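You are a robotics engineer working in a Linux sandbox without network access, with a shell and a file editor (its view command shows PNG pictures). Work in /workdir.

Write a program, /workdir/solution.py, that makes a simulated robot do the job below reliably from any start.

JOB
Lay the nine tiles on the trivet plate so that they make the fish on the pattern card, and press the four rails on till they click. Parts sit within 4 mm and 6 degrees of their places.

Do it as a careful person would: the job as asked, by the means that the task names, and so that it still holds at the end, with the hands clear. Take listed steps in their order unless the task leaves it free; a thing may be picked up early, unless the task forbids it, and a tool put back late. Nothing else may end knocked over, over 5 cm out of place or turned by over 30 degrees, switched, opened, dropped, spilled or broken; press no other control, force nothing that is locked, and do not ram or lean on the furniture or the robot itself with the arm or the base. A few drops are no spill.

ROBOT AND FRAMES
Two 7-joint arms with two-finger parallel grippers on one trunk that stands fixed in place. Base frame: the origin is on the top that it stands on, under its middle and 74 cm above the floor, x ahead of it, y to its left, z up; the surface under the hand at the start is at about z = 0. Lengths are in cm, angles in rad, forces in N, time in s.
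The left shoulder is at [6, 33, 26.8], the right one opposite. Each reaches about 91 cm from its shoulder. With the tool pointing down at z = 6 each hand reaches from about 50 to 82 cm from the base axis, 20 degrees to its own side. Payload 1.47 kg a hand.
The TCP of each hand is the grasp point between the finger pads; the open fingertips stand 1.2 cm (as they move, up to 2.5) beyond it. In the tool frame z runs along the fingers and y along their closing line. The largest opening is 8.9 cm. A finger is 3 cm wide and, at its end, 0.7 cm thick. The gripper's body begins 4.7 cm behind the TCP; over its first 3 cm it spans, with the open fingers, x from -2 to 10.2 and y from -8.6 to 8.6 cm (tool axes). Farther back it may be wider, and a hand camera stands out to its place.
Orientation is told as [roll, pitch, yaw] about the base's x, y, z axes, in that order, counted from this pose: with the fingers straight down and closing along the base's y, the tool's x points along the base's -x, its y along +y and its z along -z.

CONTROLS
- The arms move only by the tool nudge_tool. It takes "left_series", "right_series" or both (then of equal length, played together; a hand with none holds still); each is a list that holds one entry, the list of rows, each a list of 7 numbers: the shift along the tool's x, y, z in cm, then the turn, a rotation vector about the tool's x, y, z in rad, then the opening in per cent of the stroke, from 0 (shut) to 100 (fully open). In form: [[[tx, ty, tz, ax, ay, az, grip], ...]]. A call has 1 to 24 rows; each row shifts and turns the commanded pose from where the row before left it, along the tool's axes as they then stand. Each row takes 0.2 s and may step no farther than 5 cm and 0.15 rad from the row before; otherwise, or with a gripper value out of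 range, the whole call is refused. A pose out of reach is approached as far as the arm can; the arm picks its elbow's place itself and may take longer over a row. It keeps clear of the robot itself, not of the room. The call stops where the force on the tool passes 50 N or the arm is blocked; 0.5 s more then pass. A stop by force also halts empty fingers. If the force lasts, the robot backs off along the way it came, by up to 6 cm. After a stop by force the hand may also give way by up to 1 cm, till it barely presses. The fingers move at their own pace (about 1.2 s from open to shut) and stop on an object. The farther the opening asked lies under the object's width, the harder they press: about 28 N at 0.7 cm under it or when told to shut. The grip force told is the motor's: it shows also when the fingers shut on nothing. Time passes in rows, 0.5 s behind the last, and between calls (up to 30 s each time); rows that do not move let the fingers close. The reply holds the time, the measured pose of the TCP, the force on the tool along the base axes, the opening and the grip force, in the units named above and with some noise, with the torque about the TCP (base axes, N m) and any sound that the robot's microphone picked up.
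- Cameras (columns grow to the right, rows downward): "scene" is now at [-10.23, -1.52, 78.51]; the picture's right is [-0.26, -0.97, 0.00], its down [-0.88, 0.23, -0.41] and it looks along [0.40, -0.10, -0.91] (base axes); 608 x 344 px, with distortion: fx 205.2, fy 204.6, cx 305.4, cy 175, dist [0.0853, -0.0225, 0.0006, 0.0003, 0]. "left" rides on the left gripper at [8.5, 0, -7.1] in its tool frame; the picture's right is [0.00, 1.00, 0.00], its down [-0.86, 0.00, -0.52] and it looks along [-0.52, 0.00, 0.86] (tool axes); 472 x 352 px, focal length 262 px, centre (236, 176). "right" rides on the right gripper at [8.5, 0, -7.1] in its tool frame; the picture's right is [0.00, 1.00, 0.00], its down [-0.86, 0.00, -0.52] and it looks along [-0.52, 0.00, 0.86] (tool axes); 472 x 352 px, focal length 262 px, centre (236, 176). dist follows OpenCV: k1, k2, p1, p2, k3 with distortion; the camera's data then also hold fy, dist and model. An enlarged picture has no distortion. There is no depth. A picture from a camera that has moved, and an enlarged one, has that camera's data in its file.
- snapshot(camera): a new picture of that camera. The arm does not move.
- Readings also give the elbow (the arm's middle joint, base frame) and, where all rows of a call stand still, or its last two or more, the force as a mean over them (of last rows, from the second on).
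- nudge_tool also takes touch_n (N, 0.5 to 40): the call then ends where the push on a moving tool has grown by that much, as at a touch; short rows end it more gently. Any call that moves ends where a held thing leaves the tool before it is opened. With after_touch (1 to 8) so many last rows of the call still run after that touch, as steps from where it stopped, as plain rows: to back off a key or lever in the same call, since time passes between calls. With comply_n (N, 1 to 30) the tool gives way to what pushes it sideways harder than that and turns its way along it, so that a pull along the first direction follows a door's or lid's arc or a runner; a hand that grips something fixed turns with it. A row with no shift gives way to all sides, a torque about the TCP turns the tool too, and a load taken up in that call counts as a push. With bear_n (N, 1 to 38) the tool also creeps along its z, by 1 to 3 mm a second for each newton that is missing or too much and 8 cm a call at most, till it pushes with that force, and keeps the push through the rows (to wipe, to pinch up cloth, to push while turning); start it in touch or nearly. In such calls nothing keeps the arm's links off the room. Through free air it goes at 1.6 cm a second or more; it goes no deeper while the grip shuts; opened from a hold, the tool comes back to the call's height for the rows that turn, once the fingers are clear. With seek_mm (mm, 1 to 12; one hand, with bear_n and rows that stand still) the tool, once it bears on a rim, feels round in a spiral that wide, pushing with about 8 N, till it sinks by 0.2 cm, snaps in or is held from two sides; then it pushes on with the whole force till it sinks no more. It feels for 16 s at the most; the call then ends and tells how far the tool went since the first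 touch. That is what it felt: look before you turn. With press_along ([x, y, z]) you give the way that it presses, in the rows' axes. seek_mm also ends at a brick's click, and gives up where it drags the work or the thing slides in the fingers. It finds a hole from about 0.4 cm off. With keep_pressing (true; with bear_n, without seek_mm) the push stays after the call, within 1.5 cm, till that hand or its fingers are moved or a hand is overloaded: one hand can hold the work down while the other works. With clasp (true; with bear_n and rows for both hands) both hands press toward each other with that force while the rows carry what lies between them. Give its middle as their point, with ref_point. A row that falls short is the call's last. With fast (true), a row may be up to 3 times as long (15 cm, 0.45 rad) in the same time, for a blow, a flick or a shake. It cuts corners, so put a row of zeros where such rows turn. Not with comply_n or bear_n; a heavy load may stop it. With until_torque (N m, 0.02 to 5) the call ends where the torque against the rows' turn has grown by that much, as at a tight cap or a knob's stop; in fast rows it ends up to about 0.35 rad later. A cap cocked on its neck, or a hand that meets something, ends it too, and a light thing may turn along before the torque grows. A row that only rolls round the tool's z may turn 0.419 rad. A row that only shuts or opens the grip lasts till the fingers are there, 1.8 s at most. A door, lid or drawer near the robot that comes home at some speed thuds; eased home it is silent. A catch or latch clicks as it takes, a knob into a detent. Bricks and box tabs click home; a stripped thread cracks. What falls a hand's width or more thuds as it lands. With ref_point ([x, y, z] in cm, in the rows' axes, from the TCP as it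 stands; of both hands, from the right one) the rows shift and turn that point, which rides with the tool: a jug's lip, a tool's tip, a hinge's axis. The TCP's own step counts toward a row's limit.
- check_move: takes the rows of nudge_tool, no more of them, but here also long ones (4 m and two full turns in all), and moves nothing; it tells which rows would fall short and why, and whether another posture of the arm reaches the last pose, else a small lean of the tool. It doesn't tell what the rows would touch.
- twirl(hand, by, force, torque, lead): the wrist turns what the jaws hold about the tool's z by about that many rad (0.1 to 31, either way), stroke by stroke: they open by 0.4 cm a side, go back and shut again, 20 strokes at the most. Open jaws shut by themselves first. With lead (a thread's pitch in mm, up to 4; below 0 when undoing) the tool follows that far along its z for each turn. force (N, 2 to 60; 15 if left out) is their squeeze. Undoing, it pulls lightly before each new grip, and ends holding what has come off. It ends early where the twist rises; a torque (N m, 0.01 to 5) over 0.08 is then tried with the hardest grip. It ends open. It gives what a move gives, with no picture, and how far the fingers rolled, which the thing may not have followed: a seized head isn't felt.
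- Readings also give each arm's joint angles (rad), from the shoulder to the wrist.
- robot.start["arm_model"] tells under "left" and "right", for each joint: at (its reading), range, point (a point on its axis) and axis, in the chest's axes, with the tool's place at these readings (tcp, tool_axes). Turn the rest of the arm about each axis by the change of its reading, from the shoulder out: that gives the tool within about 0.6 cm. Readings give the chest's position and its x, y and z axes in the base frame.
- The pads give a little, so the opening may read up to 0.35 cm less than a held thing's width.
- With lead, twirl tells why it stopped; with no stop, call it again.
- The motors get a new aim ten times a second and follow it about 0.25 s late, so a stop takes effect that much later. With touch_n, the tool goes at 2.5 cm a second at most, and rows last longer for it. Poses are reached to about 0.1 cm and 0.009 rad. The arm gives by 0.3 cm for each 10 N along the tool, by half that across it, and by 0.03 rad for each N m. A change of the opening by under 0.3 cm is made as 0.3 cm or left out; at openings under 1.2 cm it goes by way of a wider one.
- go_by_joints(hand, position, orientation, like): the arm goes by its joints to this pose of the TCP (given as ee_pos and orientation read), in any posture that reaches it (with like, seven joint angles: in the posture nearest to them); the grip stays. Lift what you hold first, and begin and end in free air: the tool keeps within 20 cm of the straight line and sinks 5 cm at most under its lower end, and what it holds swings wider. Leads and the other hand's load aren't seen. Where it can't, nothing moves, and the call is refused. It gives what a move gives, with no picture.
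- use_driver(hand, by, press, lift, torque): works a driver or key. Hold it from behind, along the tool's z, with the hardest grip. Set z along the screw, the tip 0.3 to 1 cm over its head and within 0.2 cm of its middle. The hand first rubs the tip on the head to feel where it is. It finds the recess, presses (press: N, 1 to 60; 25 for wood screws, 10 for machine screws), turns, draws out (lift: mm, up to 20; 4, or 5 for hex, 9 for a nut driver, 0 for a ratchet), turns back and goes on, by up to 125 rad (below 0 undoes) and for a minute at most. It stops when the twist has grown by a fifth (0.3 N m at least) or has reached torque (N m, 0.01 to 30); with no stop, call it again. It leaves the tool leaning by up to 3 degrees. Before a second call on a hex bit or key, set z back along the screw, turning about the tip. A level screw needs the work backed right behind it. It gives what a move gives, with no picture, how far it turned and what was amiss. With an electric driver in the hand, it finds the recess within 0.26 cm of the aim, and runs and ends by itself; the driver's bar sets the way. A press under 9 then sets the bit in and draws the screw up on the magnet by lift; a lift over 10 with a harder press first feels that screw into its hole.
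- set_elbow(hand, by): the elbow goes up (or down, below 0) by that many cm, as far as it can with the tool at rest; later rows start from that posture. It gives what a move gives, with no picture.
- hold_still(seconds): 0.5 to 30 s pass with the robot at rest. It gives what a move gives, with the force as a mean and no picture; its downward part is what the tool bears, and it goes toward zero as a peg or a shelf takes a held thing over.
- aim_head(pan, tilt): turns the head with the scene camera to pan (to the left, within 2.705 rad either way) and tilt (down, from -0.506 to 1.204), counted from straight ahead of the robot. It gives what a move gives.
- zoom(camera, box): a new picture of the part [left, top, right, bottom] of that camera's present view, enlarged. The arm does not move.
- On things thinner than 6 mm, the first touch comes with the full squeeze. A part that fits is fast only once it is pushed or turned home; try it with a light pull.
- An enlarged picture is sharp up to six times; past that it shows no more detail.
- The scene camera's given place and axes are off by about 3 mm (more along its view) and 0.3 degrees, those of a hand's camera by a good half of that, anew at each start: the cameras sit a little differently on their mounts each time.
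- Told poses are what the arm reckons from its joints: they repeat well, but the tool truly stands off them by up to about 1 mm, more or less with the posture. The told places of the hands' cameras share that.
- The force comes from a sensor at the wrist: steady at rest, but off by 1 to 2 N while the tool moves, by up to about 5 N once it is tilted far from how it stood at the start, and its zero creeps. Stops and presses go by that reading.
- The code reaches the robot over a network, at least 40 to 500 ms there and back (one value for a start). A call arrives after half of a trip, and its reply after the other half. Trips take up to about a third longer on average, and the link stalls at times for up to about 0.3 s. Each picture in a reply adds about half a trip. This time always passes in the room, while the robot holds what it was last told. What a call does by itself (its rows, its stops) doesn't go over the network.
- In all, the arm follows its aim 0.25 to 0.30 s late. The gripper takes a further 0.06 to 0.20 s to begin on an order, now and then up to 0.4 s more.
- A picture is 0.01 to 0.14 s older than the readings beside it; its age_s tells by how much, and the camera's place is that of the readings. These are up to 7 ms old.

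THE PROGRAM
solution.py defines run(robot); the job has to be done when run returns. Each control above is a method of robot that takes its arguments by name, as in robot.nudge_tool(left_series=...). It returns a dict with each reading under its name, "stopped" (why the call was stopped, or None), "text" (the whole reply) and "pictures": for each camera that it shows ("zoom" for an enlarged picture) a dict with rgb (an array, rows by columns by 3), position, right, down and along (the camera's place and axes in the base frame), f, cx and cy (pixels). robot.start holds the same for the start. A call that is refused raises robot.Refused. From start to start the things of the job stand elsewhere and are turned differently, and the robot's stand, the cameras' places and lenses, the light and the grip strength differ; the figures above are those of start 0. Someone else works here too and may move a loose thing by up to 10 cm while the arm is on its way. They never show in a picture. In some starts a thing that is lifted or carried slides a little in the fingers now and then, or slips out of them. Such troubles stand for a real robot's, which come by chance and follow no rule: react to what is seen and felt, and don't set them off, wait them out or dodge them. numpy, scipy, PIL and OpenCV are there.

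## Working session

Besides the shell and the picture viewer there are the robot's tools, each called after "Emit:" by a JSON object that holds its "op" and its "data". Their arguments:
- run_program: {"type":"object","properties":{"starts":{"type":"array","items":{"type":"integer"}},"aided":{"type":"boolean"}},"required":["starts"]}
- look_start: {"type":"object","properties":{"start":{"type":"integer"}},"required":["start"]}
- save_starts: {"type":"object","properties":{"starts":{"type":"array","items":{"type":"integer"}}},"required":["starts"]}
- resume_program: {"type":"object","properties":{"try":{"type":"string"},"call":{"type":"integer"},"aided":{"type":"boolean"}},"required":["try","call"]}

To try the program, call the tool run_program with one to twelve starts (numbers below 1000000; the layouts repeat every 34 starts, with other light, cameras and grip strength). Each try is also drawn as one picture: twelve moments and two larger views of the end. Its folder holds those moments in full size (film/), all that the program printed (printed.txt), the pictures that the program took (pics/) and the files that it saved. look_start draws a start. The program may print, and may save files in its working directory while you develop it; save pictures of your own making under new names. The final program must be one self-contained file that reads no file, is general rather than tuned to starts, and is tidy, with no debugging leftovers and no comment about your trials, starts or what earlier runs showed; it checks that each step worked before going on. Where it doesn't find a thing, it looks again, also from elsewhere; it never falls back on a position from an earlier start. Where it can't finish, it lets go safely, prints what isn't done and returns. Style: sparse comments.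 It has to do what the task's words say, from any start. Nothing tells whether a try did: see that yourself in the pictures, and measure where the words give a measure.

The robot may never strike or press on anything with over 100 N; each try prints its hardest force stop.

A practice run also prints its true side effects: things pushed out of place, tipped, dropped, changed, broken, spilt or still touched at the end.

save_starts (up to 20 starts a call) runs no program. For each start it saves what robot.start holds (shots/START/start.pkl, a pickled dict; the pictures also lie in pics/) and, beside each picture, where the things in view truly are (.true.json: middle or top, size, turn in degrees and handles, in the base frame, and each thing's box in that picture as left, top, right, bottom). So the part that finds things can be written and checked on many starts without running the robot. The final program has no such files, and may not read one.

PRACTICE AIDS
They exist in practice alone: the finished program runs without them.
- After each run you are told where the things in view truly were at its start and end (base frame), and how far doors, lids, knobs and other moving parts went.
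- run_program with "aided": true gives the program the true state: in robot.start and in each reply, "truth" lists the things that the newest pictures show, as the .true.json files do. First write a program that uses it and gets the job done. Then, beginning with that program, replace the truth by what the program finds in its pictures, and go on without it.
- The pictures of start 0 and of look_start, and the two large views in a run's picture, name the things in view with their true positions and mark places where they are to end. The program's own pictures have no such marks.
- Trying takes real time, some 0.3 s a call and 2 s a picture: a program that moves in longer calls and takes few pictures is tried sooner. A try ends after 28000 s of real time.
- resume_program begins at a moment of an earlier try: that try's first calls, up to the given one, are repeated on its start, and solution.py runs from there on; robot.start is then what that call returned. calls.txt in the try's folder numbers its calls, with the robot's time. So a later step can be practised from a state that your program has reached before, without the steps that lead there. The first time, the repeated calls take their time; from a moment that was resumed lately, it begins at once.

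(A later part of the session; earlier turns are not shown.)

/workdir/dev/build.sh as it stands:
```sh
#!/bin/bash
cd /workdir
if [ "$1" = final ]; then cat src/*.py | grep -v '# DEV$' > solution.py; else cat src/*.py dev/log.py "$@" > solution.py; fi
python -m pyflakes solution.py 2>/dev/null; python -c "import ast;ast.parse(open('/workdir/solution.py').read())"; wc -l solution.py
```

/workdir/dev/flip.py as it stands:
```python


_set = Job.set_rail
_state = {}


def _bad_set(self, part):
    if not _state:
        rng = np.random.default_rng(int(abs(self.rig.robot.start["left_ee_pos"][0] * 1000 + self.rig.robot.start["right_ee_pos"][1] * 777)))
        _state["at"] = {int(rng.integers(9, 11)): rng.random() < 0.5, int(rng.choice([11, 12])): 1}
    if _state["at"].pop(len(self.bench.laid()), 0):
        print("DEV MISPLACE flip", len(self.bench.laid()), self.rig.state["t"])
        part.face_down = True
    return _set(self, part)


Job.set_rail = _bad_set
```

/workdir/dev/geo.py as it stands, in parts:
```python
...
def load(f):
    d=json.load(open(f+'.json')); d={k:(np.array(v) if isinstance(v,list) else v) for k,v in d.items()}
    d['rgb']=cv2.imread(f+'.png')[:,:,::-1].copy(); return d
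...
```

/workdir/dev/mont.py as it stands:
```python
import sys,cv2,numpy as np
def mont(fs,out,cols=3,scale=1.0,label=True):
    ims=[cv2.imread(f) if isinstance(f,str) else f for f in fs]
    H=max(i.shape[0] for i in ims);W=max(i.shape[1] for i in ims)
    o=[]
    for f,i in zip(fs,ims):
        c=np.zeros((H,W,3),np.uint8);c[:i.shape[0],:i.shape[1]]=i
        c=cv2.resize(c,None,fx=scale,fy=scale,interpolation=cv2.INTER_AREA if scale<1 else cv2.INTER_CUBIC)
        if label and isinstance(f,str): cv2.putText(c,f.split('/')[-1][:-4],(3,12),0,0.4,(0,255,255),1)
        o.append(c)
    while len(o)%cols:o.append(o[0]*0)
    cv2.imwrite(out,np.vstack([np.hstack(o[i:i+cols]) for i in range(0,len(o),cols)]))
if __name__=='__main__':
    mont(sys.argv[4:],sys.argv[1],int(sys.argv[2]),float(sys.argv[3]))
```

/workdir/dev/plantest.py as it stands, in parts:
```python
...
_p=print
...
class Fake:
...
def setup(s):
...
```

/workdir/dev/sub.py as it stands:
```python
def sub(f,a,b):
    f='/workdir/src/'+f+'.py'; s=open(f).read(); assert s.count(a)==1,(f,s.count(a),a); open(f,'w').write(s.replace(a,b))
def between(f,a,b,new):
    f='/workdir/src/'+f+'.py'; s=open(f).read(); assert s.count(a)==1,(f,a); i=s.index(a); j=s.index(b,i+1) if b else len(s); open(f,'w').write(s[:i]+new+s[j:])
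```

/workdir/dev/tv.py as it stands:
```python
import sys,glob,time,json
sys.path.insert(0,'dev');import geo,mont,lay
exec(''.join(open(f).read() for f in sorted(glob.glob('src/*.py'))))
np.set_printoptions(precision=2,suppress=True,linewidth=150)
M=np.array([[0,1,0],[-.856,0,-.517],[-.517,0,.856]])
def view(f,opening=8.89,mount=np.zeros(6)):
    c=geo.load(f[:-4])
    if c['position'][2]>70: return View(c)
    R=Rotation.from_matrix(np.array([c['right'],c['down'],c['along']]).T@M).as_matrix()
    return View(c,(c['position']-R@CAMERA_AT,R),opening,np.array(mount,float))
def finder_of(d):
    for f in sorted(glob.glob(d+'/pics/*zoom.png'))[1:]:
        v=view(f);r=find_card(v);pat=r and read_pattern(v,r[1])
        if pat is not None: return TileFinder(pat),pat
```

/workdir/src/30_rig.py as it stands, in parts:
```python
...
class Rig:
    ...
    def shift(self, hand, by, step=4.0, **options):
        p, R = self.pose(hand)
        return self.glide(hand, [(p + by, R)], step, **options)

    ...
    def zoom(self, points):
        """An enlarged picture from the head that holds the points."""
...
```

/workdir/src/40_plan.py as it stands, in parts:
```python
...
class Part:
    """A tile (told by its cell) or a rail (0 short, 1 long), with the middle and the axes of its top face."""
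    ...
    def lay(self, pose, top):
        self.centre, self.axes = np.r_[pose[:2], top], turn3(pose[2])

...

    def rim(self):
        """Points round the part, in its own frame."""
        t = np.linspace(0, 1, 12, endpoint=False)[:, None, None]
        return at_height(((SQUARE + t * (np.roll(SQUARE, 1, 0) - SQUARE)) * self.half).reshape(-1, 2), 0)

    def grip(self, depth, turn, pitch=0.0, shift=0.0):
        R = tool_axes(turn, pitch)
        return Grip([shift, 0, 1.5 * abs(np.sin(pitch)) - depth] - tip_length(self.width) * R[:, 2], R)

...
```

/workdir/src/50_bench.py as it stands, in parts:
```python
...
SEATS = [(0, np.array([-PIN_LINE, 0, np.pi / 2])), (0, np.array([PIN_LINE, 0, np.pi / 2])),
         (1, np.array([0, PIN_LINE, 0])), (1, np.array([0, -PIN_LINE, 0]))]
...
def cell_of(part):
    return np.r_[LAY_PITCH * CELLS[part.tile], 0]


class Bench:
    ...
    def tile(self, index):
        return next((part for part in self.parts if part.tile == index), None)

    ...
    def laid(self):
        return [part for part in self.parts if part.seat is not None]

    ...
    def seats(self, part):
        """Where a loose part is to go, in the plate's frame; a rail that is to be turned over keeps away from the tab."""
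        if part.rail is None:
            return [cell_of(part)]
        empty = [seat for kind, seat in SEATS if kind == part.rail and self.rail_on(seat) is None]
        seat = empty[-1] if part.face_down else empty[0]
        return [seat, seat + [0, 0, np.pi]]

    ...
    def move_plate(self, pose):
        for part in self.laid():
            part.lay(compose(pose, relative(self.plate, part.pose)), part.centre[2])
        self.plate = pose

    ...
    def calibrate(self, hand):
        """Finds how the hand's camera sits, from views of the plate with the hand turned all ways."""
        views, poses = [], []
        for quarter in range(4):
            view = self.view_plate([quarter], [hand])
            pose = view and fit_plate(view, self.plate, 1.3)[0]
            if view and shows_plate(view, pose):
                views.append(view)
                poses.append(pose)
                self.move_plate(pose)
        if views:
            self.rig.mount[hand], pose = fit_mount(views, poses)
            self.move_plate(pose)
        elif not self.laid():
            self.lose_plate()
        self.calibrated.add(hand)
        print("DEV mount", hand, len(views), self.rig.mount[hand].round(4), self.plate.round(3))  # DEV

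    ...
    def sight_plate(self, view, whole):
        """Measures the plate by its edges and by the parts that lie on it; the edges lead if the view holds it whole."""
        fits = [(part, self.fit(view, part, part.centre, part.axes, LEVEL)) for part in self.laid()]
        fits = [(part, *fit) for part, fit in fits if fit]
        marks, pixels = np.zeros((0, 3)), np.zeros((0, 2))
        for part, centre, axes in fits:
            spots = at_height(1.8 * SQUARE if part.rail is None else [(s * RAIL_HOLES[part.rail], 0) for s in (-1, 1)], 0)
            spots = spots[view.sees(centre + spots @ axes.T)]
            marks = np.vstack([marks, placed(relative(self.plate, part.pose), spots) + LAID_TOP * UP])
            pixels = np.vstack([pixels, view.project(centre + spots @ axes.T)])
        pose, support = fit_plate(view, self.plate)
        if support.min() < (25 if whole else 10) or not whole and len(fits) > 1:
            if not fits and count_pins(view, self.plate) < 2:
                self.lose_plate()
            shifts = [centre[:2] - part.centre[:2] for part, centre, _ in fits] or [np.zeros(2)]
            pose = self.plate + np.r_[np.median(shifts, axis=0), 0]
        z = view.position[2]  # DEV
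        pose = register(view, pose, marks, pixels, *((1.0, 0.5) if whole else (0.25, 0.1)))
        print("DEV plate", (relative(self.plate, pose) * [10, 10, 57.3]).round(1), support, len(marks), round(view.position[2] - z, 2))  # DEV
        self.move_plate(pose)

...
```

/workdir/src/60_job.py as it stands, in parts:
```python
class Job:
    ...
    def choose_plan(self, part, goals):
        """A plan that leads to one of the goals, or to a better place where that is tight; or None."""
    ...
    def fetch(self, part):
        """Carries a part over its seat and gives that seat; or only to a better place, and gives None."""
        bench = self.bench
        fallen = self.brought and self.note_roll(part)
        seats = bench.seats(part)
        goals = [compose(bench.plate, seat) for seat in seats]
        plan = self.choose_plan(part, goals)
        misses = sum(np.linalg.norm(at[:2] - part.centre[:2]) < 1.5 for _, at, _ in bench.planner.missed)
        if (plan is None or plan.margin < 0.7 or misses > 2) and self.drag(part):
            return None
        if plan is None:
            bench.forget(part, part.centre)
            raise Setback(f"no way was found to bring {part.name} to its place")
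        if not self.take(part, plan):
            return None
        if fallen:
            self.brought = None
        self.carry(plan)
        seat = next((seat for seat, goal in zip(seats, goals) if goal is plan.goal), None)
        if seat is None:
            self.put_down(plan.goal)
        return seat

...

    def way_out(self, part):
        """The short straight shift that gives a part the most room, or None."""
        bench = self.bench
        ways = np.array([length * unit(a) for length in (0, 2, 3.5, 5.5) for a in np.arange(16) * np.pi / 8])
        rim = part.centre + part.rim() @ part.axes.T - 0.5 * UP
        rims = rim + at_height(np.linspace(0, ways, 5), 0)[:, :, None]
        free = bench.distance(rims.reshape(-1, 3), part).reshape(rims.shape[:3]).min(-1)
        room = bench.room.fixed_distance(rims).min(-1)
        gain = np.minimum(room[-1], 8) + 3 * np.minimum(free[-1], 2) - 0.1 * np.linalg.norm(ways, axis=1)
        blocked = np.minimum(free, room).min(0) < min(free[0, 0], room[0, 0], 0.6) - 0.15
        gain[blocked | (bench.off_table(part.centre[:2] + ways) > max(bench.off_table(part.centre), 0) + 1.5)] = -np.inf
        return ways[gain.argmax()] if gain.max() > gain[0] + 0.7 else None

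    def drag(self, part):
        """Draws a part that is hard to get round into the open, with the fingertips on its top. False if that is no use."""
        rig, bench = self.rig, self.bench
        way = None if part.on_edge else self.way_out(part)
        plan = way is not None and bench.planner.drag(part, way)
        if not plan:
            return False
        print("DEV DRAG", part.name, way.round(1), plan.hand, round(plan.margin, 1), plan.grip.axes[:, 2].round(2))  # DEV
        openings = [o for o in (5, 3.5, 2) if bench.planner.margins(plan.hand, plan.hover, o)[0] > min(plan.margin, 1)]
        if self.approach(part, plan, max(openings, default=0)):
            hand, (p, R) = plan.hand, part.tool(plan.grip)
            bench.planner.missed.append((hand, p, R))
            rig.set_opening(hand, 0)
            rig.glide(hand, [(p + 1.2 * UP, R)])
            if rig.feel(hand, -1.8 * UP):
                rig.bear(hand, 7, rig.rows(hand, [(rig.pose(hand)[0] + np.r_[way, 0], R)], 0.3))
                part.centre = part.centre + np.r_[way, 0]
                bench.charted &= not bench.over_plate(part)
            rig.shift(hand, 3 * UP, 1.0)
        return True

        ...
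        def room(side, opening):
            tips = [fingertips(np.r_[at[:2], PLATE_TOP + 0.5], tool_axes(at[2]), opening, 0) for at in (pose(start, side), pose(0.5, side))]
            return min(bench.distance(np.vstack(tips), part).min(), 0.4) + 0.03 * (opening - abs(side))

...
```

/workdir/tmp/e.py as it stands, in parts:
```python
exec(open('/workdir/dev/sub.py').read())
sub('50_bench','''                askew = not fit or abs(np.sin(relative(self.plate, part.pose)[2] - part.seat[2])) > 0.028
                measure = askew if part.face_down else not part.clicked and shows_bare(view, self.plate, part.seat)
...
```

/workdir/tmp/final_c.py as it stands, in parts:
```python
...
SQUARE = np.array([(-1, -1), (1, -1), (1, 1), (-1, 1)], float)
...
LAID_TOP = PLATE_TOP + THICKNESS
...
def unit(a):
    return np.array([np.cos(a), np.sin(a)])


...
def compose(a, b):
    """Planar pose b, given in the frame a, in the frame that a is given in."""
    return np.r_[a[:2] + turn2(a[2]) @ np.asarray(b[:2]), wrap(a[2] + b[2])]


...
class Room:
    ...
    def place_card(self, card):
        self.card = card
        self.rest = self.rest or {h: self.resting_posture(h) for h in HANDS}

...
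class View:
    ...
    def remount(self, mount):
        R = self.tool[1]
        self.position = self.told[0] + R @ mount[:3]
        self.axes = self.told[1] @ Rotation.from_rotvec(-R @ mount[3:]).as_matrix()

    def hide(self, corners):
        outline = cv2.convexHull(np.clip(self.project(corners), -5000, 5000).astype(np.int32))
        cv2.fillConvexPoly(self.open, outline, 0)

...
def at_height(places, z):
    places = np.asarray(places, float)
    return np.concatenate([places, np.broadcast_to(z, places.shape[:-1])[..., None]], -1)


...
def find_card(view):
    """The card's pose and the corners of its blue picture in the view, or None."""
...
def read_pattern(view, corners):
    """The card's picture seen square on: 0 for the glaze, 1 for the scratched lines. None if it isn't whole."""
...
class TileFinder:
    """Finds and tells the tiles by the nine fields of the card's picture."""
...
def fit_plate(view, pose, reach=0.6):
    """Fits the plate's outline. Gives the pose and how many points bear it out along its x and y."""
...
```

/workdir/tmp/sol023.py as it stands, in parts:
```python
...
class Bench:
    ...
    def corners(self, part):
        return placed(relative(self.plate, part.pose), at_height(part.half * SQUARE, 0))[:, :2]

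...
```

```bash
cd /workdir; cat src/10_motion.py | sed -n 150,268p; cat src/00* 2>/dev/null | head -50; sed -n 1,40p src/10_motion.py
```

```text
            q = np.clip(q + dq, self.low + 0.03, self.high - 0.03)

    def postures(self, p, R):
        """Distinct postures that reach a pose."""
        offset = p[:2] - self.base
        azimuth = self.sense * np.arctan2(offset[1], offset[0])
        lean = np.interp(np.linalg.norm(offset), [25, 45, 75], [-0.4, 0.2, 1.0])
        seeds = [(azimuth, lean, 0, 2.0, 0, 1.0, 0)]
        seeds += [(azimuth + s * u, side, -s * u, 2.0, 0, 1.0, 0) for s in (-1, 1)
                  for u, side in ((0.4, lean), (0.8, lean), (0.5, 0.6), (1.0, 0.5), (1.0, 1.0), (1.5, 0.4), (1.5, 0.9))]
        q = np.array(seeds, float)
        q[:, 0] = np.clip(wrap(q[:, 0]), -3, 3)
        twist = self.forward(q)[1].transpose(0, 2, 1) @ R
        roll = np.arctan2(twist[:, 1, 0] - twist[:, 0, 1], twist[:, 0, 0] + twist[:, 1, 1])
        q[:, 6] = roll * np.sign(self.axes[6] @ self.tool[:, 2])
        other = q[np.abs(q[:, 6]) > 2.0] * [1, 1, 1, 1, 1, 1, -1]
        q, reached = self.inverse(np.vstack([q, other]), p, R, 25)
        found = []
        for one in q[reached]:
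            if all(np.abs(one - f).max() > 0.2 for f in found):
                found.append(one)
        return np.array(found).reshape(-1, 7)

    def strain(self, q):
        """Grows toward the joints' ends, with a swung elbow and with a stretched arm."""
        margin = np.minimum(q - self.low, self.high - q)
        return (8 * np.maximum(0.3 - margin, 0).sum(-1) + 0.8 * np.abs(q[..., 4])
                + 0.15 * np.abs(q[..., 2]) + 7 * np.maximum(1.0 - q[..., 3], 0))

    def balls(self, q):
        """Centres of the balls that cover the links (radii in LINK_BALLS), and the tool's pose."""
        p, R, points, axes = self.forward(q)
        upper = self.sense * axes[:, 2]
        fore = self.sense * axes[:, 4]
        frames = ((points[:, 0], np.broadcast_to(UP, p.shape), axes[:, 1]), (points[:, 0], upper, axes[:, 1]),
                  (points[:, 3], upper, axes[:, 3]), (points[:, 4], fore, axes[:, 3]),
                  (points[:, 3], fore, axes[:, 3]), (points[:, 4], fore, axes[:, 5]),
                  (p - 24.7 * R[:, :, 2], -R[:, :, 2], axes[:, 5]))
        centres = [frames[k][0] + along * frames[k][1] + self.sense * side * frames[k][2]
                   for k, along, side, _ in LINK_BALLS]
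        return np.stack(centres, 1), p, R


class Room:
    """What the arms have to keep clear of: the card, the wall behind it, the camera post and each other."""

    def __init__(self, start):
        self.arms = {h: Arm(start, h) for h in HANDS}
        self.joints = {h: np.array(start[h + "_joint angles"]) for h in HANDS}
        self.card = self.rest = None

    def place_card(self, card):
        self.card = card
        self.rest = self.rest or {h: self.resting_posture(h) for h in HANDS}

    def card_distance(self, points):
        local = (points[..., :2] - self.card[:2]) @ turn2(self.card[2])
        front = (CARD_FOOT - local[..., 1]) * np.cos(CARD_LEAN) + points[..., 2] * np.sin(CARD_LEAN)
        face = np.maximum(front, points[..., 2] - CARD_TOP)
        card = box_distance(np.stack([face, np.abs(local[..., 0]) - CARD_HALF], -1))
        wall = CARD_BACK - 0.08 * np.abs(local[..., 0]) - local[..., 1]
        return np.minimum(card, wall)

    @staticmethod
    def post_distance(points):
        foot = box_distance(np.stack([np.linalg.norm(points[..., :2], axis=-1) - 5.0, points[..., 2] - 4.2], -1))
        bracket = box_distance(np.abs(points - [-3.1, 0, 8.9]) - [10.8, 2.7, 1.2])
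        neck = segment_distance(points, np.array([0, 0, 5.0]), np.array([0, 0, 6.0])) - 3.5
        pole = segment_distance(points, np.array([0, 0, 10.0]), np.array([-16.0, 0, 72])) - 2.2
        head = np.linalg.norm(points - [-14, 0, 78], axis=-1) - 10
        return np.minimum.reduce([foot, bracket, neck, pole, head])

    def fixed_distance(self, points):
        columns = [segment_distance(points, np.r_[arm.base, 0], np.r_[arm.base, 20]) - 6.2 for arm in self.arms.values()]
        return np.minimum.reduce([self.card_distance(points), self.post_distance(points), *columns])

    def body_balls(self, hand, q, opening):
        links, p, R = self.arms[hand].balls(q)
        balls = gripper_balls(opening)
        tool = p[:, None] + balls[:, :3] @ R.transpose(0, 2, 1)
        return np.concatenate([links, tool], 1), np.r_[LINK_RADII, balls[:, 3]]

    def clearance(self, hand, q, opening, others):
        """Free space round the arm in each posture: to the room, and to the robot itself with the other arm so posed."""
        points, radii = self.body_balls(hand, q, opening)
        links, upper = len(LINK_RADII), 8
        room = (points[:, :links + 1, 2] - radii[:links + 1] - 1).min(1)
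        slack = np.where(np.arange(len(radii)) < links, 1.5, 0)
        room = np.minimum(room, (self.card_distance(points) - radii - slack).min(1))
        body = self.post_distance(points)
        for h, arm in self.arms.items():
            column = segment_distance(points, np.r_[arm.base, 0], np.r_[arm.base, 20]) - 4.8
            if h == hand:
                column[:, :upper] = np.inf
                gaps = np.linalg.norm(points[:, links - 4:, None] - points[:, None, :upper], axis=-1)
                column[:, links - 4:] = np.minimum(column[:, links - 4:], (gaps - LINK_RADII[:upper]).min(-1))
            else:
                centres, sizes = self.body_balls(h, others[h], STROKE)
                squares = (points ** 2).sum(-1)[..., None] + (centres[0] ** 2).sum(-1) - 2 * points @ centres[0].T
                column = np.minimum(column, (np.sqrt(np.maximum(squares, 0)) - sizes).min(-1))
            body = np.minimum(body, column)
        return room, (body - radii).min(1)

    def resting_posture(self, hand):
        """Hand held high and out of the way: swung round to the back, or leaning back where the wall stands close."""
        arm = self.arms[hand]
        side = np.sign(arm.base[1])
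        swung = [(first, -0.2, arm.sense * side * azimuth - first, 0.7, 0, np.pi - 0.9, 1.5)
                 for first in np.linspace(-2.8, 2.8, 29) for azimuth in np.arange(1.0, 2.7, 0.2)]
        leaning = [(-arm.sense * side * azimuth, -0.8, 0, 1.6, 0, np.pi - 0.8, 1.5) for azimuth in np.arange(0, 1.5, 0.15)]
        q = np.array([posture for posture in swung if abs(posture[2]) < 2.8] + leaning)
        working = np.array([-arm.sense * side * 0.9, 0, 0, 1.6, 0, np.pi - 1.6, 0])
        way = np.linspace(working, q, 8)[2:]
        points, radii = self.body_balls(hand, way.reshape(-1, 7), STROKE)
        wall = (self.card_distance(points) - radii).min(1).reshape(len(way), -1)
        bulge = (points[-len(q):, 3, :2] - arm.base) @ unit(-side * 0.9)
        cost = (np.maximum(10 - wall[-1], 0) + 5 * np.maximum(4 - wall.min(0), 0) + np.abs(q[:, 0] + q[:, 2])
                + np.where(q[:, 1] < -0.5, 6, np.maximum(bulge, -5) + 0.5 * np.abs(q[:, [0, 2]]).sum(1)))
        return q[cost.argmin()]
"""Lays the nine tiles on the trivet plate after the pattern card and presses the four rails on."""
import contextlib
import heapq
import itertools
from collections import Counter, namedtuple

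import cv2
import numpy as np
from scipy import ndimage
from scipy.optimize import least_squares
from scipy.spatial import ConvexHull
from scipy.spatial.transform import Rotation

HANDS = ("left", "right")
DOWN = np.diag([-1.0, 1.0, -1.0])
UP = np.array([0.0, 0.0, 1.0])
STROKE, FINGER_HALF = 8.89, 1.5
CAMERA_AT = np.array([8.5, 0.0, -7.1])
CAMERA_TILT = 0.543

# Balls over the links: which frame, along the link, along the joint's axis, radius.
LINK_BALLS = [(0, -7, 0, 5.2), (0, 0, 1.5, 5.8), (1, 0, 7.5, 5.6), (1, 6, 7.5, 5.4), (1, 13, 7, 5.2), (1, 14, 1, 5.2),
              (1, 19, 0, 5.2), (1, 25, 0, 5.4), (2, 0, -1.5, 5.6), (4, 0, -8.0, 5.2), (3, -31, -7.5, 5.2),
              (3, -26, -4, 5.4), (3, -20, 0, 4.8), (3, -14, 0, 4.6), (5, -8, 3, 5.0), (5, 0, 5.5, 4.8),
              (5, 0, -1, 5.2), (6, 0, 0, 5.0)]
LINK_RADII = np.array([b[3] for b in LINK_BALLS])

CARD_LEAN = np.radians(30)
CARD_FOOT, CARD_HALF, CARD_TOP, CARD_BACK = -9.9, 21.0, 27.0, 10.0
CARD_PICTURE, CARD_SCALE = (-7.5, 14.0), 1.15
BORDER, FACE_SCALE = 7.06, 0.993
PATTERN_SCALE, PATTERN_HALF = 25, 195
SQUARE = np.array([(-1, -1), (1, -1), (1, 1), (-1, 1)], float)
TABLE_LOW, TABLE_HIGH = (-25, -85), (95, 85)

LEVEL, RAISED, ANYHOW = [0, 1, 5], [0, 1, 2, 5], [0, 1, 2, 3, 4, 5]

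THICKNESS, TILE_SIDE, PITCH = 1.2, 5.0, 5.1
CELLS = np.array([(x, y) for y in (1, 0, -1) for x in (-1, 0, 1)], float)
PLATE_HALF, PLATE_TOP, PIN_LINE = 9.8, 0.9, 8.75
```

```bash
cd /workdir/runs/061_start131/pics; python /workdir/dev/mont.py /workdir/tmp/m.png 2 1.3 375_left.png 377_left.png 389_left.png 391_left.png; grep -E "DEV mount|DEV REST" ../dev.log; ls /workdir/shots | head -50; ls /workdir/tmp/*.py | head -80
```

```text
DEV mount left 4 [ 0.1298 -0.1846 -0.2908  0.0012 -0.0042  0.0008] [ 39.782 -17.084   0.08 ]
DEV mount right 4 [ 0.1279 -0.0658  0.0649  0.0013 -0.0031  0.0003] [ 40.02  -16.96    0.081]
0
1
10
11
111
112
113
12
13
136
14
15
16
17
18
19
2
20
21
22
23
24
25
26
27
28
29
3
30
31
32
33
4
5
6
7
77
8
84
9
/workdir/tmp/a.py
/workdir/tmp/clasp_feas.py
/workdir/tmp/clasp_feas2.py
/workdir/tmp/e.py
/workdir/tmp/e1.py
/workdir/tmp/e2.py
/workdir/tmp/e3.py
/workdir/tmp/e4.py
/workdir/tmp/e5.py
/workdir/tmp/ed1.py
/workdir/tmp/ed2.py
/workdir/tmp/ed3.py
/workdir/tmp/final_a.py
/workdir/tmp/final_b.py
/workdir/tmp/final_c.py
/workdir/tmp/grain.py
/workdir/tmp/near.py
/workdir/tmp/old.py
/workdir/tmp/sol022.py
/workdir/tmp/sol023.py
/workdir/tmp/sol025.py
/workdir/tmp/sol027.py
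/workdir/tmp/t1.py
/workdir/tmp/t10.py
/workdir/tmp/t11.py
/workdir/tmp/t111.py
/workdir/tmp/t112.py
/workdir/tmp/t12.py
/workdir/tmp/t13.py
/workdir/tmp/t14.py
/workdir/tmp/t15.py
/workdir/tmp/t16.py
/workdir/tmp/t17.py
/workdir/tmp/t2.py
/workdir/tmp/t20.py
/workdir/tmp/t21.py
/workdir/tmp/t22.py
/workdir/tmp/t23.py
/workdir/tmp/t24.py
/workdir/tmp/t25.py
/workdir/tmp/t26.py
/workdir/tmp/t27.py
/workdir/tmp/t28.py
/workdir/tmp/t29.py
/workdir/tmp/t3.py
/workdir/tmp/t30.py
/workdir/tmp/t4.py
/workdir/tmp/t40.py
/workdir/tmp/t41.py
/workdir/tmp/t42.py
/workdir/tmp/t43.py
/workdir/tmp/t44.py
/workdir/tmp/t45.py
/workdir/tmp/t46.py
/workdir/tmp/t47.py
/workdir/tmp/t48.py
/workdir/tmp/t5.py
/workdir/tmp/t6.py
/workdir/tmp/t66.py
/workdir/tmp/t7.py
/workdir/tmp/t8.py
/workdir/tmp/t9.py
/workdir/tmp/tm.py
/workdir/tmp/way.py
```

View /workdir/tmp/m.png

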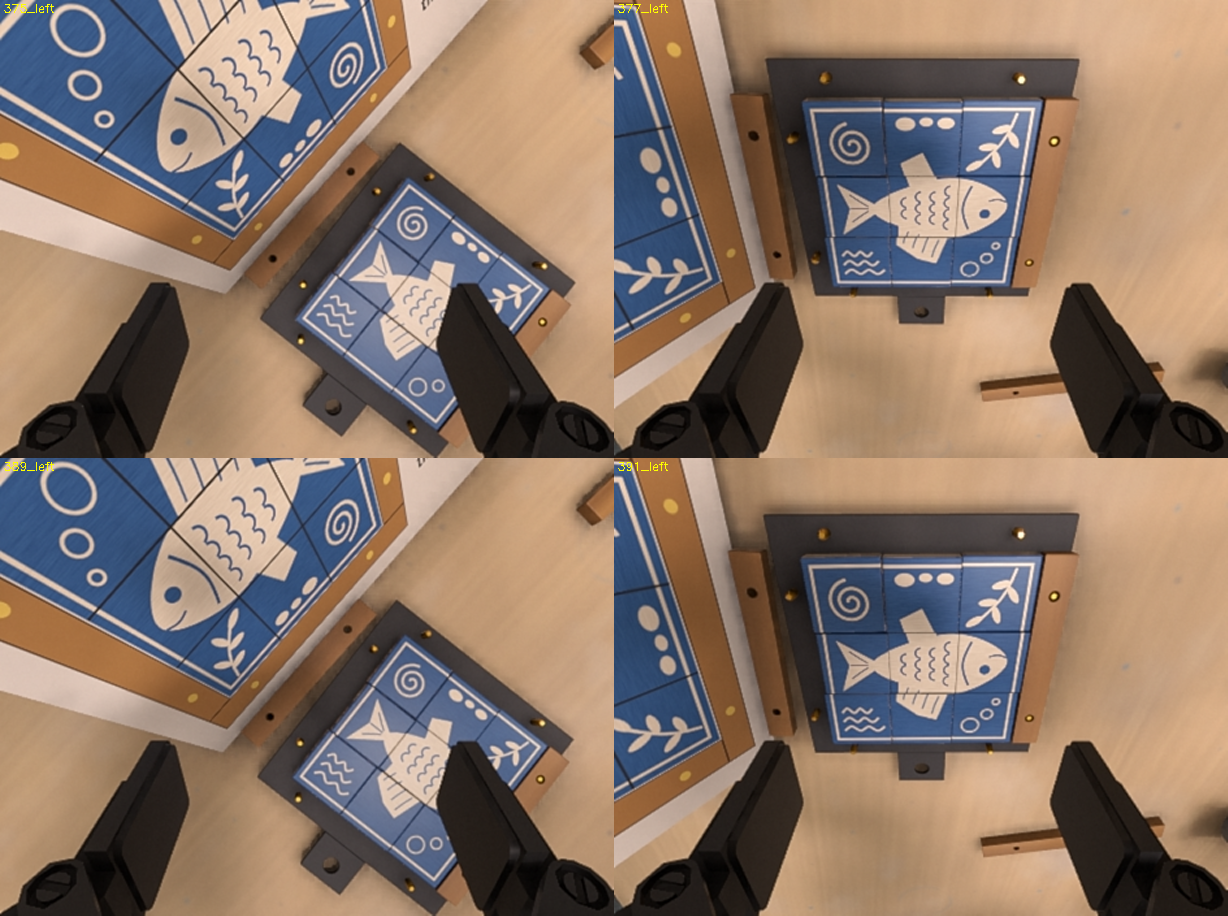

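```bash
cd /workdir; cp -r src tmp/src_f; python - <<'E'
exec(open('dev/sub.py').read())
sub('50_bench', '''        pose, support = fit_plate(view, self.plate)
        if support.min() <''', '''        uncovered = view.open.copy()
        for part in self.laid():
            view.hide(part.corners())
        pose, support = fit_plate(view, self.plate)
        if support.min() <''')
sub('50_bench', '''        self.move_plate(pose)

    def chart(self):''', '''        view.open = uncovered
        self.move_plate(pose)

    def chart(self):''')
sub('40_plan', '''    def rim(self):''', '''    def corners(self):
        return self.centre + np.vstack([at_height(self.half * SQUARE, z) for z in (0, -self.thickness)]) @ self.axes.T

    def rim(self):''')
between('60_job', "    def way_out(self, part):", "        rim = part.centre", '''    def way_out(self, part, ways):
        """The one of the straight shifts that gives a part the most room, or None. The first one is no shift."""
        bench = self.bench
''')
sub('60_job', '''    def drag(self, part):''', '''    def drag(self, part, stuck):''')
sub('60_job', '''        way = None if part.on_edge else self.way_out(part)
        plan = way is not None and bench.planner.drag(part, way)
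''', '''        way = self.way_out(part, np.array([length * unit(a) for length in (0, 2, 3.5, 5.5) for a in np.arange(16) * np.pi / 8]))
        if way is None and stuck and part.rail is not None:
            way = self.way_out(part, np.outer((0, -16, 16, -22, 22), part.axes[:2, 0]))
        plan = way is not None and not part.on_edge and bench.planner.drag(part, way)
''')
sub('60_job', "and self.drag(part):", "and self.drag(part, plan is None):")
E
dev/build.sh dev/flip.py; cat tmp/t112.py | head -40; grep -n "DEV mount" runs/061_start145/dev.log; sed -n 258,266p runs/061_start145/dev.log | grep -E "plate"
```

```text
2344 solution.py
import sys
src=open('dev/plantest.py').read().split("if __name__")[0]
exec(src)
d='runs/034_start112'
cards=[]
for f in sorted(glob.glob(d+'/pics/*zoom.png'))[:3]:
    v=view(f);r=find_card(v);_p(f,r and r[0]);cards.append(r and r[0])
st=pickle.load(open('shots/112/start.pkl','rb'))
for c in cards:
    if c is None: continue
    R=Room(st);R.place_card(c);_p(R.rest)
3:DEV mount left 4 [ 0.1122 -0.0324  0.0144 -0.0006 -0.0027  0.0002] [ 40.051 -16.065  -0.924]
21:DEV mount right 4 [-0.111   0.0525  0.1571 -0.0011 -0.0036 -0.0002] [ 40.146 -16.17   -0.928]
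DEV plate [ 0.6  0.4 -0.4] [ 8. 57.] 30 -0.09
```

```bash
cd /workdir; cat dev/plantest.py | head -70; ls runs/061_start145/pics | head -12; cat dev/log.py
```

```text
import os
os.environ['OMP_NUM_THREADS']=os.environ['OPENBLAS_NUM_THREADS']='1'
exec(open('dev/tv.py').read())
import pickle,multiprocessing as mp
_p=print
def print(*a): pass
class Fake:
    Refused=KeyError
    def __init__(s,st): s.start=st
def setup(s):
    st=pickle.load(open(f'shots/{s}/start.pkl','rb'))
    job=Job(Fake(st));b=job.bench;th=lay.things(s)
    b.room.place_card(lay.pose([t for t in th if t['name']=='pattern card'][0]))
    pl=lay.pose([t for t in th if 'plate' in t['name']][0]);b.plate=pl;b.plate_known=True
    b.table += list(placed(b.room.card, np.array([(k * CARD_HALF, CARD_FOOT, 0) for k in (-1, 1)]))[:, :2])
    i=0
    for t in th:
        if 'tile' in t['name'] or 'rail' in t['name']:
            p=lay.pose(t)
            if 'tile' in t['name']: b.enter(Part(np.r_[p[:2],1.2],turn3(p[2]),tile=i));i+=1
            else: b.enter(Part(np.r_[p[:2],1.2],turn3(p[2]),rail=int('long' in t['name'])))
    return job
def one(s):
    job=setup(s);b=job.bench;o=f'{s} n={len(b.parts)}';t0=time.time()
    seq=[(b.tile(i),None) for i in TILE_ORDER if b.tile(i)]+[(None,x) for x in SEATS]
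    for part,x in seq:
        if part is None:
            goal=compose(b.plate,x[1])[:2];spare=[r for r in b.loose() if r.rail==x[0]]
            if not spare: continue
            part=min(spare,key=lambda r:np.linalg.norm(r.centre[:2]-goal));seats=[x[1],x[1]+[0,0,np.pi]]
        else: seats=[cell_of(part)]
        goals=[compose(b.plate,k) for k in seats]
        for k in range(3):
            plan=job.choose_plan(part,goals)
            if plan is None or plan.margin<0.7:
                way=job.way_out(part);dr=way is not None and b.planner.drag(part,way)
                o+=f' | DRAG {part.name}{part.centre[:2].round()} {way} {dr and (round(float(dr.margin),1),dr.grip.axes[:,2])}'
                if dr: part.centre=part.centre+np.r_[way,0];continue
            if plan is None: o+=f' | NONE {part.name}{part.centre[:2].round()}';break
            direct=any(g is plan.goal for g in goals)
            if not direct or plan.margin<1.5 or plan.cost>6: o+=f" | {'D' if direct else 'S'} {part.name.replace('tile ','T').replace('a ','')}{part.centre[:2].round().astype(int)} m{plan.margin:.1f} c{plan.cost:.0f}"
            if direct: break
            part.lay(plan.goal,1.2)
        part.lay(goals[0],LAID_TOP);part.seat=seats[0]
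    return o+f' ({time.time()-t0:.0f}s)'
if __name__=='__main__':
    with mp.Pool(os.cpu_count()) as p:
        for o in p.imap(one,list(map(int,sys.argv[1:])) or range(34)): _p(o,flush=True)
000_left.json
000_left.png
000_right.json
000_right.png
000_scene.json
000_scene.png
003_scene.json
003_scene.png
004_zoom.json
004_zoom.png
009_scene.json
009_scene.png


_print = print


def print(*a):
    with open("dev.log", "a") as f:
        _print(*a, file=f)
    if not str(a[0]).startswith("DEV"):
        _print(*a)


_run = run


def run(robot):
    import traceback
    try:
        _run(robot)
    except Exception as e:
        print("DEV", traceback.format_exc())
        _print("CRASH", repr(e))
```

```bash
cd /workdir; cat dev/tv.py; cat > tmp/tb.py <<'E'
import sys
exec(open('dev/plantest.py').read().split("if __name__")[0])
d='runs/061_start145'
zs=sorted(glob.glob(d+'/pics/*zoom.png'))
v=view(zs[1]);s=find_card(v);pat=read_pattern(v,s[1])
def mk():
    job=Job(Fake(pickle.load(open('shots/9/start.pkl','rb'))));b=job.bench;b.room.place_card(s[0]);b.finder=TileFinder(pat)
    b.plate=np.array([40.1,-16.13,-0.926]);b.plate_known=True
    for i in range(9):
        p=Part(np.zeros(3),np.eye(3),tile=i);p.seat=cell_of(p);p.lay(compose(b.plate,p.seat),LAID_TOP);b.parts.append(p)
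    for k,seat in SEATS[:3]:
        p=Part(np.zeros(3),np.eye(3),rail=k);p.seat=seat;p.lay(compose(b.plate,seat),LAID_TOP);b.parts.append(p)
    return b
for f in ('687_left','689_left'):
  for hide in (0,1):
    for off in ([0,0,0],[.1,0,0],[-.2,.1,0],[.2,-.1,0]):
        b=mk();b.move_plate(b.plate+off)
        v=view(f'{d}/pics/{f}.png');v.remount(np.array([0.1122,-0.0324,0.0144,-0.0006,-0.0027,0.0002]))
        if not hide: v.hide=lambda c:None
        import builtins
        out=[];globals()['print']=lambda *a:out.append(a)
        b.sight_plate(v,True);_p(f,hide,b.plate.round(3),out[0][1:])
E
python tmp/tb.py
```

```text
import sys,glob,time,json
sys.path.insert(0,'dev');import geo,mont,lay
exec(''.join(open(f).read() for f in sorted(glob.glob('src/*.py'))))
np.set_printoptions(precision=2,suppress=True,linewidth=150)
M=np.array([[0,1,0],[-.856,0,-.517],[-.517,0,.856]])
def view(f,opening=8.89,mount=np.zeros(6)):
    c=geo.load(f[:-4])
    if c['position'][2]>70: return View(c)
    R=Rotation.from_matrix(np.array([c['right'],c['down'],c['along']]).T@M).as_matrix()
    return View(c,(c['position']-R@CAMERA_AT,R),opening,np.array(mount,float))
def finder_of(d):
    for f in sorted(glob.glob(d+'/pics/*zoom.png'))[1:]:
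        v=view(f);r=find_card(v);pat=r and read_pattern(v,r[1])
        if pat is not None: return TileFinder(pat),pat
687_left 0 [ 40.   -15.99  -0.93] (array([-1.7,  0.1, -0. ]), array([ 8., 56.]), 42, np.float64(-0.12))
687_left 0 [ 40.   -15.99  -0.93] (array([-2.3, -0.7, -0. ]), array([ 8., 56.]), 42, np.float64(-0.12))
687_left 0 [ 40.   -15.99  -0.93] (array([ 0.3,  1.1, -0. ]), array([ 8., 56.]), 42, np.float64(-0.12))
687_left 0 [ 40.37 -16.51  -0.92] (array([ 2.6, -1.1,  0.2]), array([53., 54.]), 40, np.float64(-0.01))
687_left 1 [ 40.   -15.99  -0.93] (array([-1.7,  0.1, -0. ]), array([ 8., 56.]), 42, np.float64(-0.12))
687_left 1 [ 40.   -15.99  -0.93] (array([-2.3, -0.7, -0. ]), array([ 8., 56.]), 42, np.float64(-0.12))
687_left 1 [ 40.   -15.99  -0.93] (array([ 0.3,  1.1, -0. ]), array([ 8., 56.]), 42, np.float64(-0.12))
687_left 1 [ 40.   -15.99  -0.93] (array([-3.7, -0.9, -0. ]), array([ 8., 56.]), 40, np.float64(-0.13))
689_left 0 [ 39.98 -16.    -0.93] (array([-1.7, -0.1,  0.1]), array([ 4., 52.]), 40, np.float64(-0.1))
689_left 0 [ 39.98 -16.    -0.93] (array([-2.3, -0.9,  0.1]), array([ 4., 52.]), 40, np.float64(-0.1))
689_left 0 [ 39.98 -16.    -0.93] (array([0.3, 0.8, 0.1]), array([ 4., 52.]), 42, np.float64(-0.1))
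689_left 0 [ 39.98 -16.    -0.93] (array([-3.7, -1.1,  0.1]), array([ 4., 52.]), 40, np.float64(-0.1))
689_left 1 [ 39.98 -16.    -0.93] (array([-1.7, -0.1,  0.1]), array([ 4., 52.]), 40, np.float64(-0.1))
689_left 1 [ 39.98 -16.    -0.93] (array([-2.3, -0.9,  0.1]), array([ 4., 52.]), 40, np.float64(-0.1))
689_left 1 [ 39.98 -16.    -0.93] (array([0.3, 0.8, 0.1]), array([ 4., 52.]), 42, np.float64(-0.1))
689_left 1 [ 39.98 -16.    -0.93] (array([-3.7, -1.1,  0.1]), array([ 4., 52.]), 40, np.float64(-0.1))
```

```bash
cd /workdir; cat > tmp/tc.py <<'E'
import sys
exec(open('dev/plantest.py').read().split("if __name__")[0])
job=setup(131%34);b=job.bench
_p(b.plate,b.room.card)
for i in range(9):
    p=b.tile(i)
    if p is None: p=Part(np.zeros(3),np.eye(3),tile=i);b.parts.append(p)
    p.seat=cell_of(p);p.lay(compose(b.plate,p.seat),LAID_TOP)
rs=[p for p in b.parts if p.rail==0]
rs[0].seat=SEATS[0][1];rs[0].lay(compose(b.plate,rs[0].seat),LAID_TOP)
part=rs[1];part.lay(np.array([51.5,-16.1,np.radians(91)]),1.2)
goals=[compose(b.plate,s) for s in b.seats(part)]
for k in range(3):
    plan=job.choose_plan(part,goals);_p('plan',plan and (plan.hand,plan.margin,plan.goal))
    if plan: break
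    way=job.way_out(part,np.array([length * unit(a) for length in (0, 2, 3.5, 5.5) for a in np.arange(16) * np.pi / 8]));_p(way)
    if way is None: way=job.way_out(part,np.outer((0, -16, 16, -22, 22), part.axes[:2, 0]))
    dr=way is not None and b.planner.drag(part,way);_p(way,dr and (dr.hand,dr.margin,dr.grip.axes[:,2]))
    if not dr: break
    part.centre=part.centre+np.r_[way,0]
E
python tmp/tc.py
```

```text
[ 39.86 -17.09   0.09] [ 62.6  -26.7   -1.55]
plan None
[0.  5.5]
[0.  5.5] ('left', np.float64(0.5868965303350371), array([ 0.,  0., -1.]))
plan ('left', np.float64(-0.011678307196863136), array([42.  , 15.  ,  7.09]))
```

```bash
cd /workdir; cat > tmp/tc.py <<'E'
import sys
exec(open('dev/plantest.py').read().split("if __name__")[0])
zs=sorted(glob.glob('runs/061_start131/pics/*zoom.png'));card=find_card(view(zs[1]))[0];_p(card)
for dx in (0,-0.4,-0.8,0.4):
  job=setup(131%34);b=job.bench;b.room.card=card+[dx,0,0];b.plate=np.array([39.9,-17.0,0.08])
  for i in range(9):
    p=b.tile(i)
    if p is None: p=Part(np.zeros(3),np.eye(3),tile=i);b.parts.append(p)
    p.seat=cell_of(p);p.lay(compose(b.plate,p.seat),LAID_TOP)
  rs=[p for p in b.parts if p.rail==0]
  rs[0].seat=SEATS[0][1];rs[0].lay(compose(b.plate,rs[0].seat),LAID_TOP)
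  part=rs[1];part.lay(np.array([51.5,-16.1,np.radians(91)]),1.2)
  goals=[compose(b.plate,s) for s in b.seats(part)]
  _p('dx',dx)
  for k in range(4):
    plan=job.choose_plan(part,goals);_p(' plan',plan and (plan.hand,plan.margin,plan.goal))
    if plan and plan.margin>0.7: break
    way=job.way_out(part,np.array([length * unit(a) for length in (0, 2, 3.5, 5.5) for a in np.arange(16) * np.pi / 8]));_p('  short',way)
    if way is None and plan is None: way=job.way_out(part,np.outer((0, -16, 16, -22, 22), part.axes[:2, 0]))
    dr=way is not None and b.planner.drag(part,way);_p('  ',way,dr and (dr.hand,dr.margin,dr.grip.axes[:,2]))
    if not dr: break
    part.centre=part.centre+np.r_[way,0]
E
python tmp/tc.py
```

```text
[ 62.58 -26.74  -1.55]
dx 0
 plan None
  short None
   [-0.38 22.  ] ('left', np.float64(0.6004265210154647), array([ 0.,  0., -1.]))
 plan ('left', np.float64(1.2935104798482286), array([ 48.62, -16.3 ,   1.65]))
dx -0.4
 plan None
  short None
   [-0.38 22.  ] ('left', np.float64(0.254107747582208), array([ 0.,  0., -1.]))
 plan ('left', np.float64(0.9482950414477536), array([ 48.62, -16.3 ,   1.65]))
dx -0.8
 plan None
  short None
   [-0.38 22.  ] None
dx 0.4
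 plan None
  short None
   [-0.38 22.  ] ('left', np.float64(0.9467452944487209), array([ 0.,  0., -1.]))
 plan ('left', np.float64(1.6389958899056505), array([ 48.62, -16.3 ,   1.65]))
```

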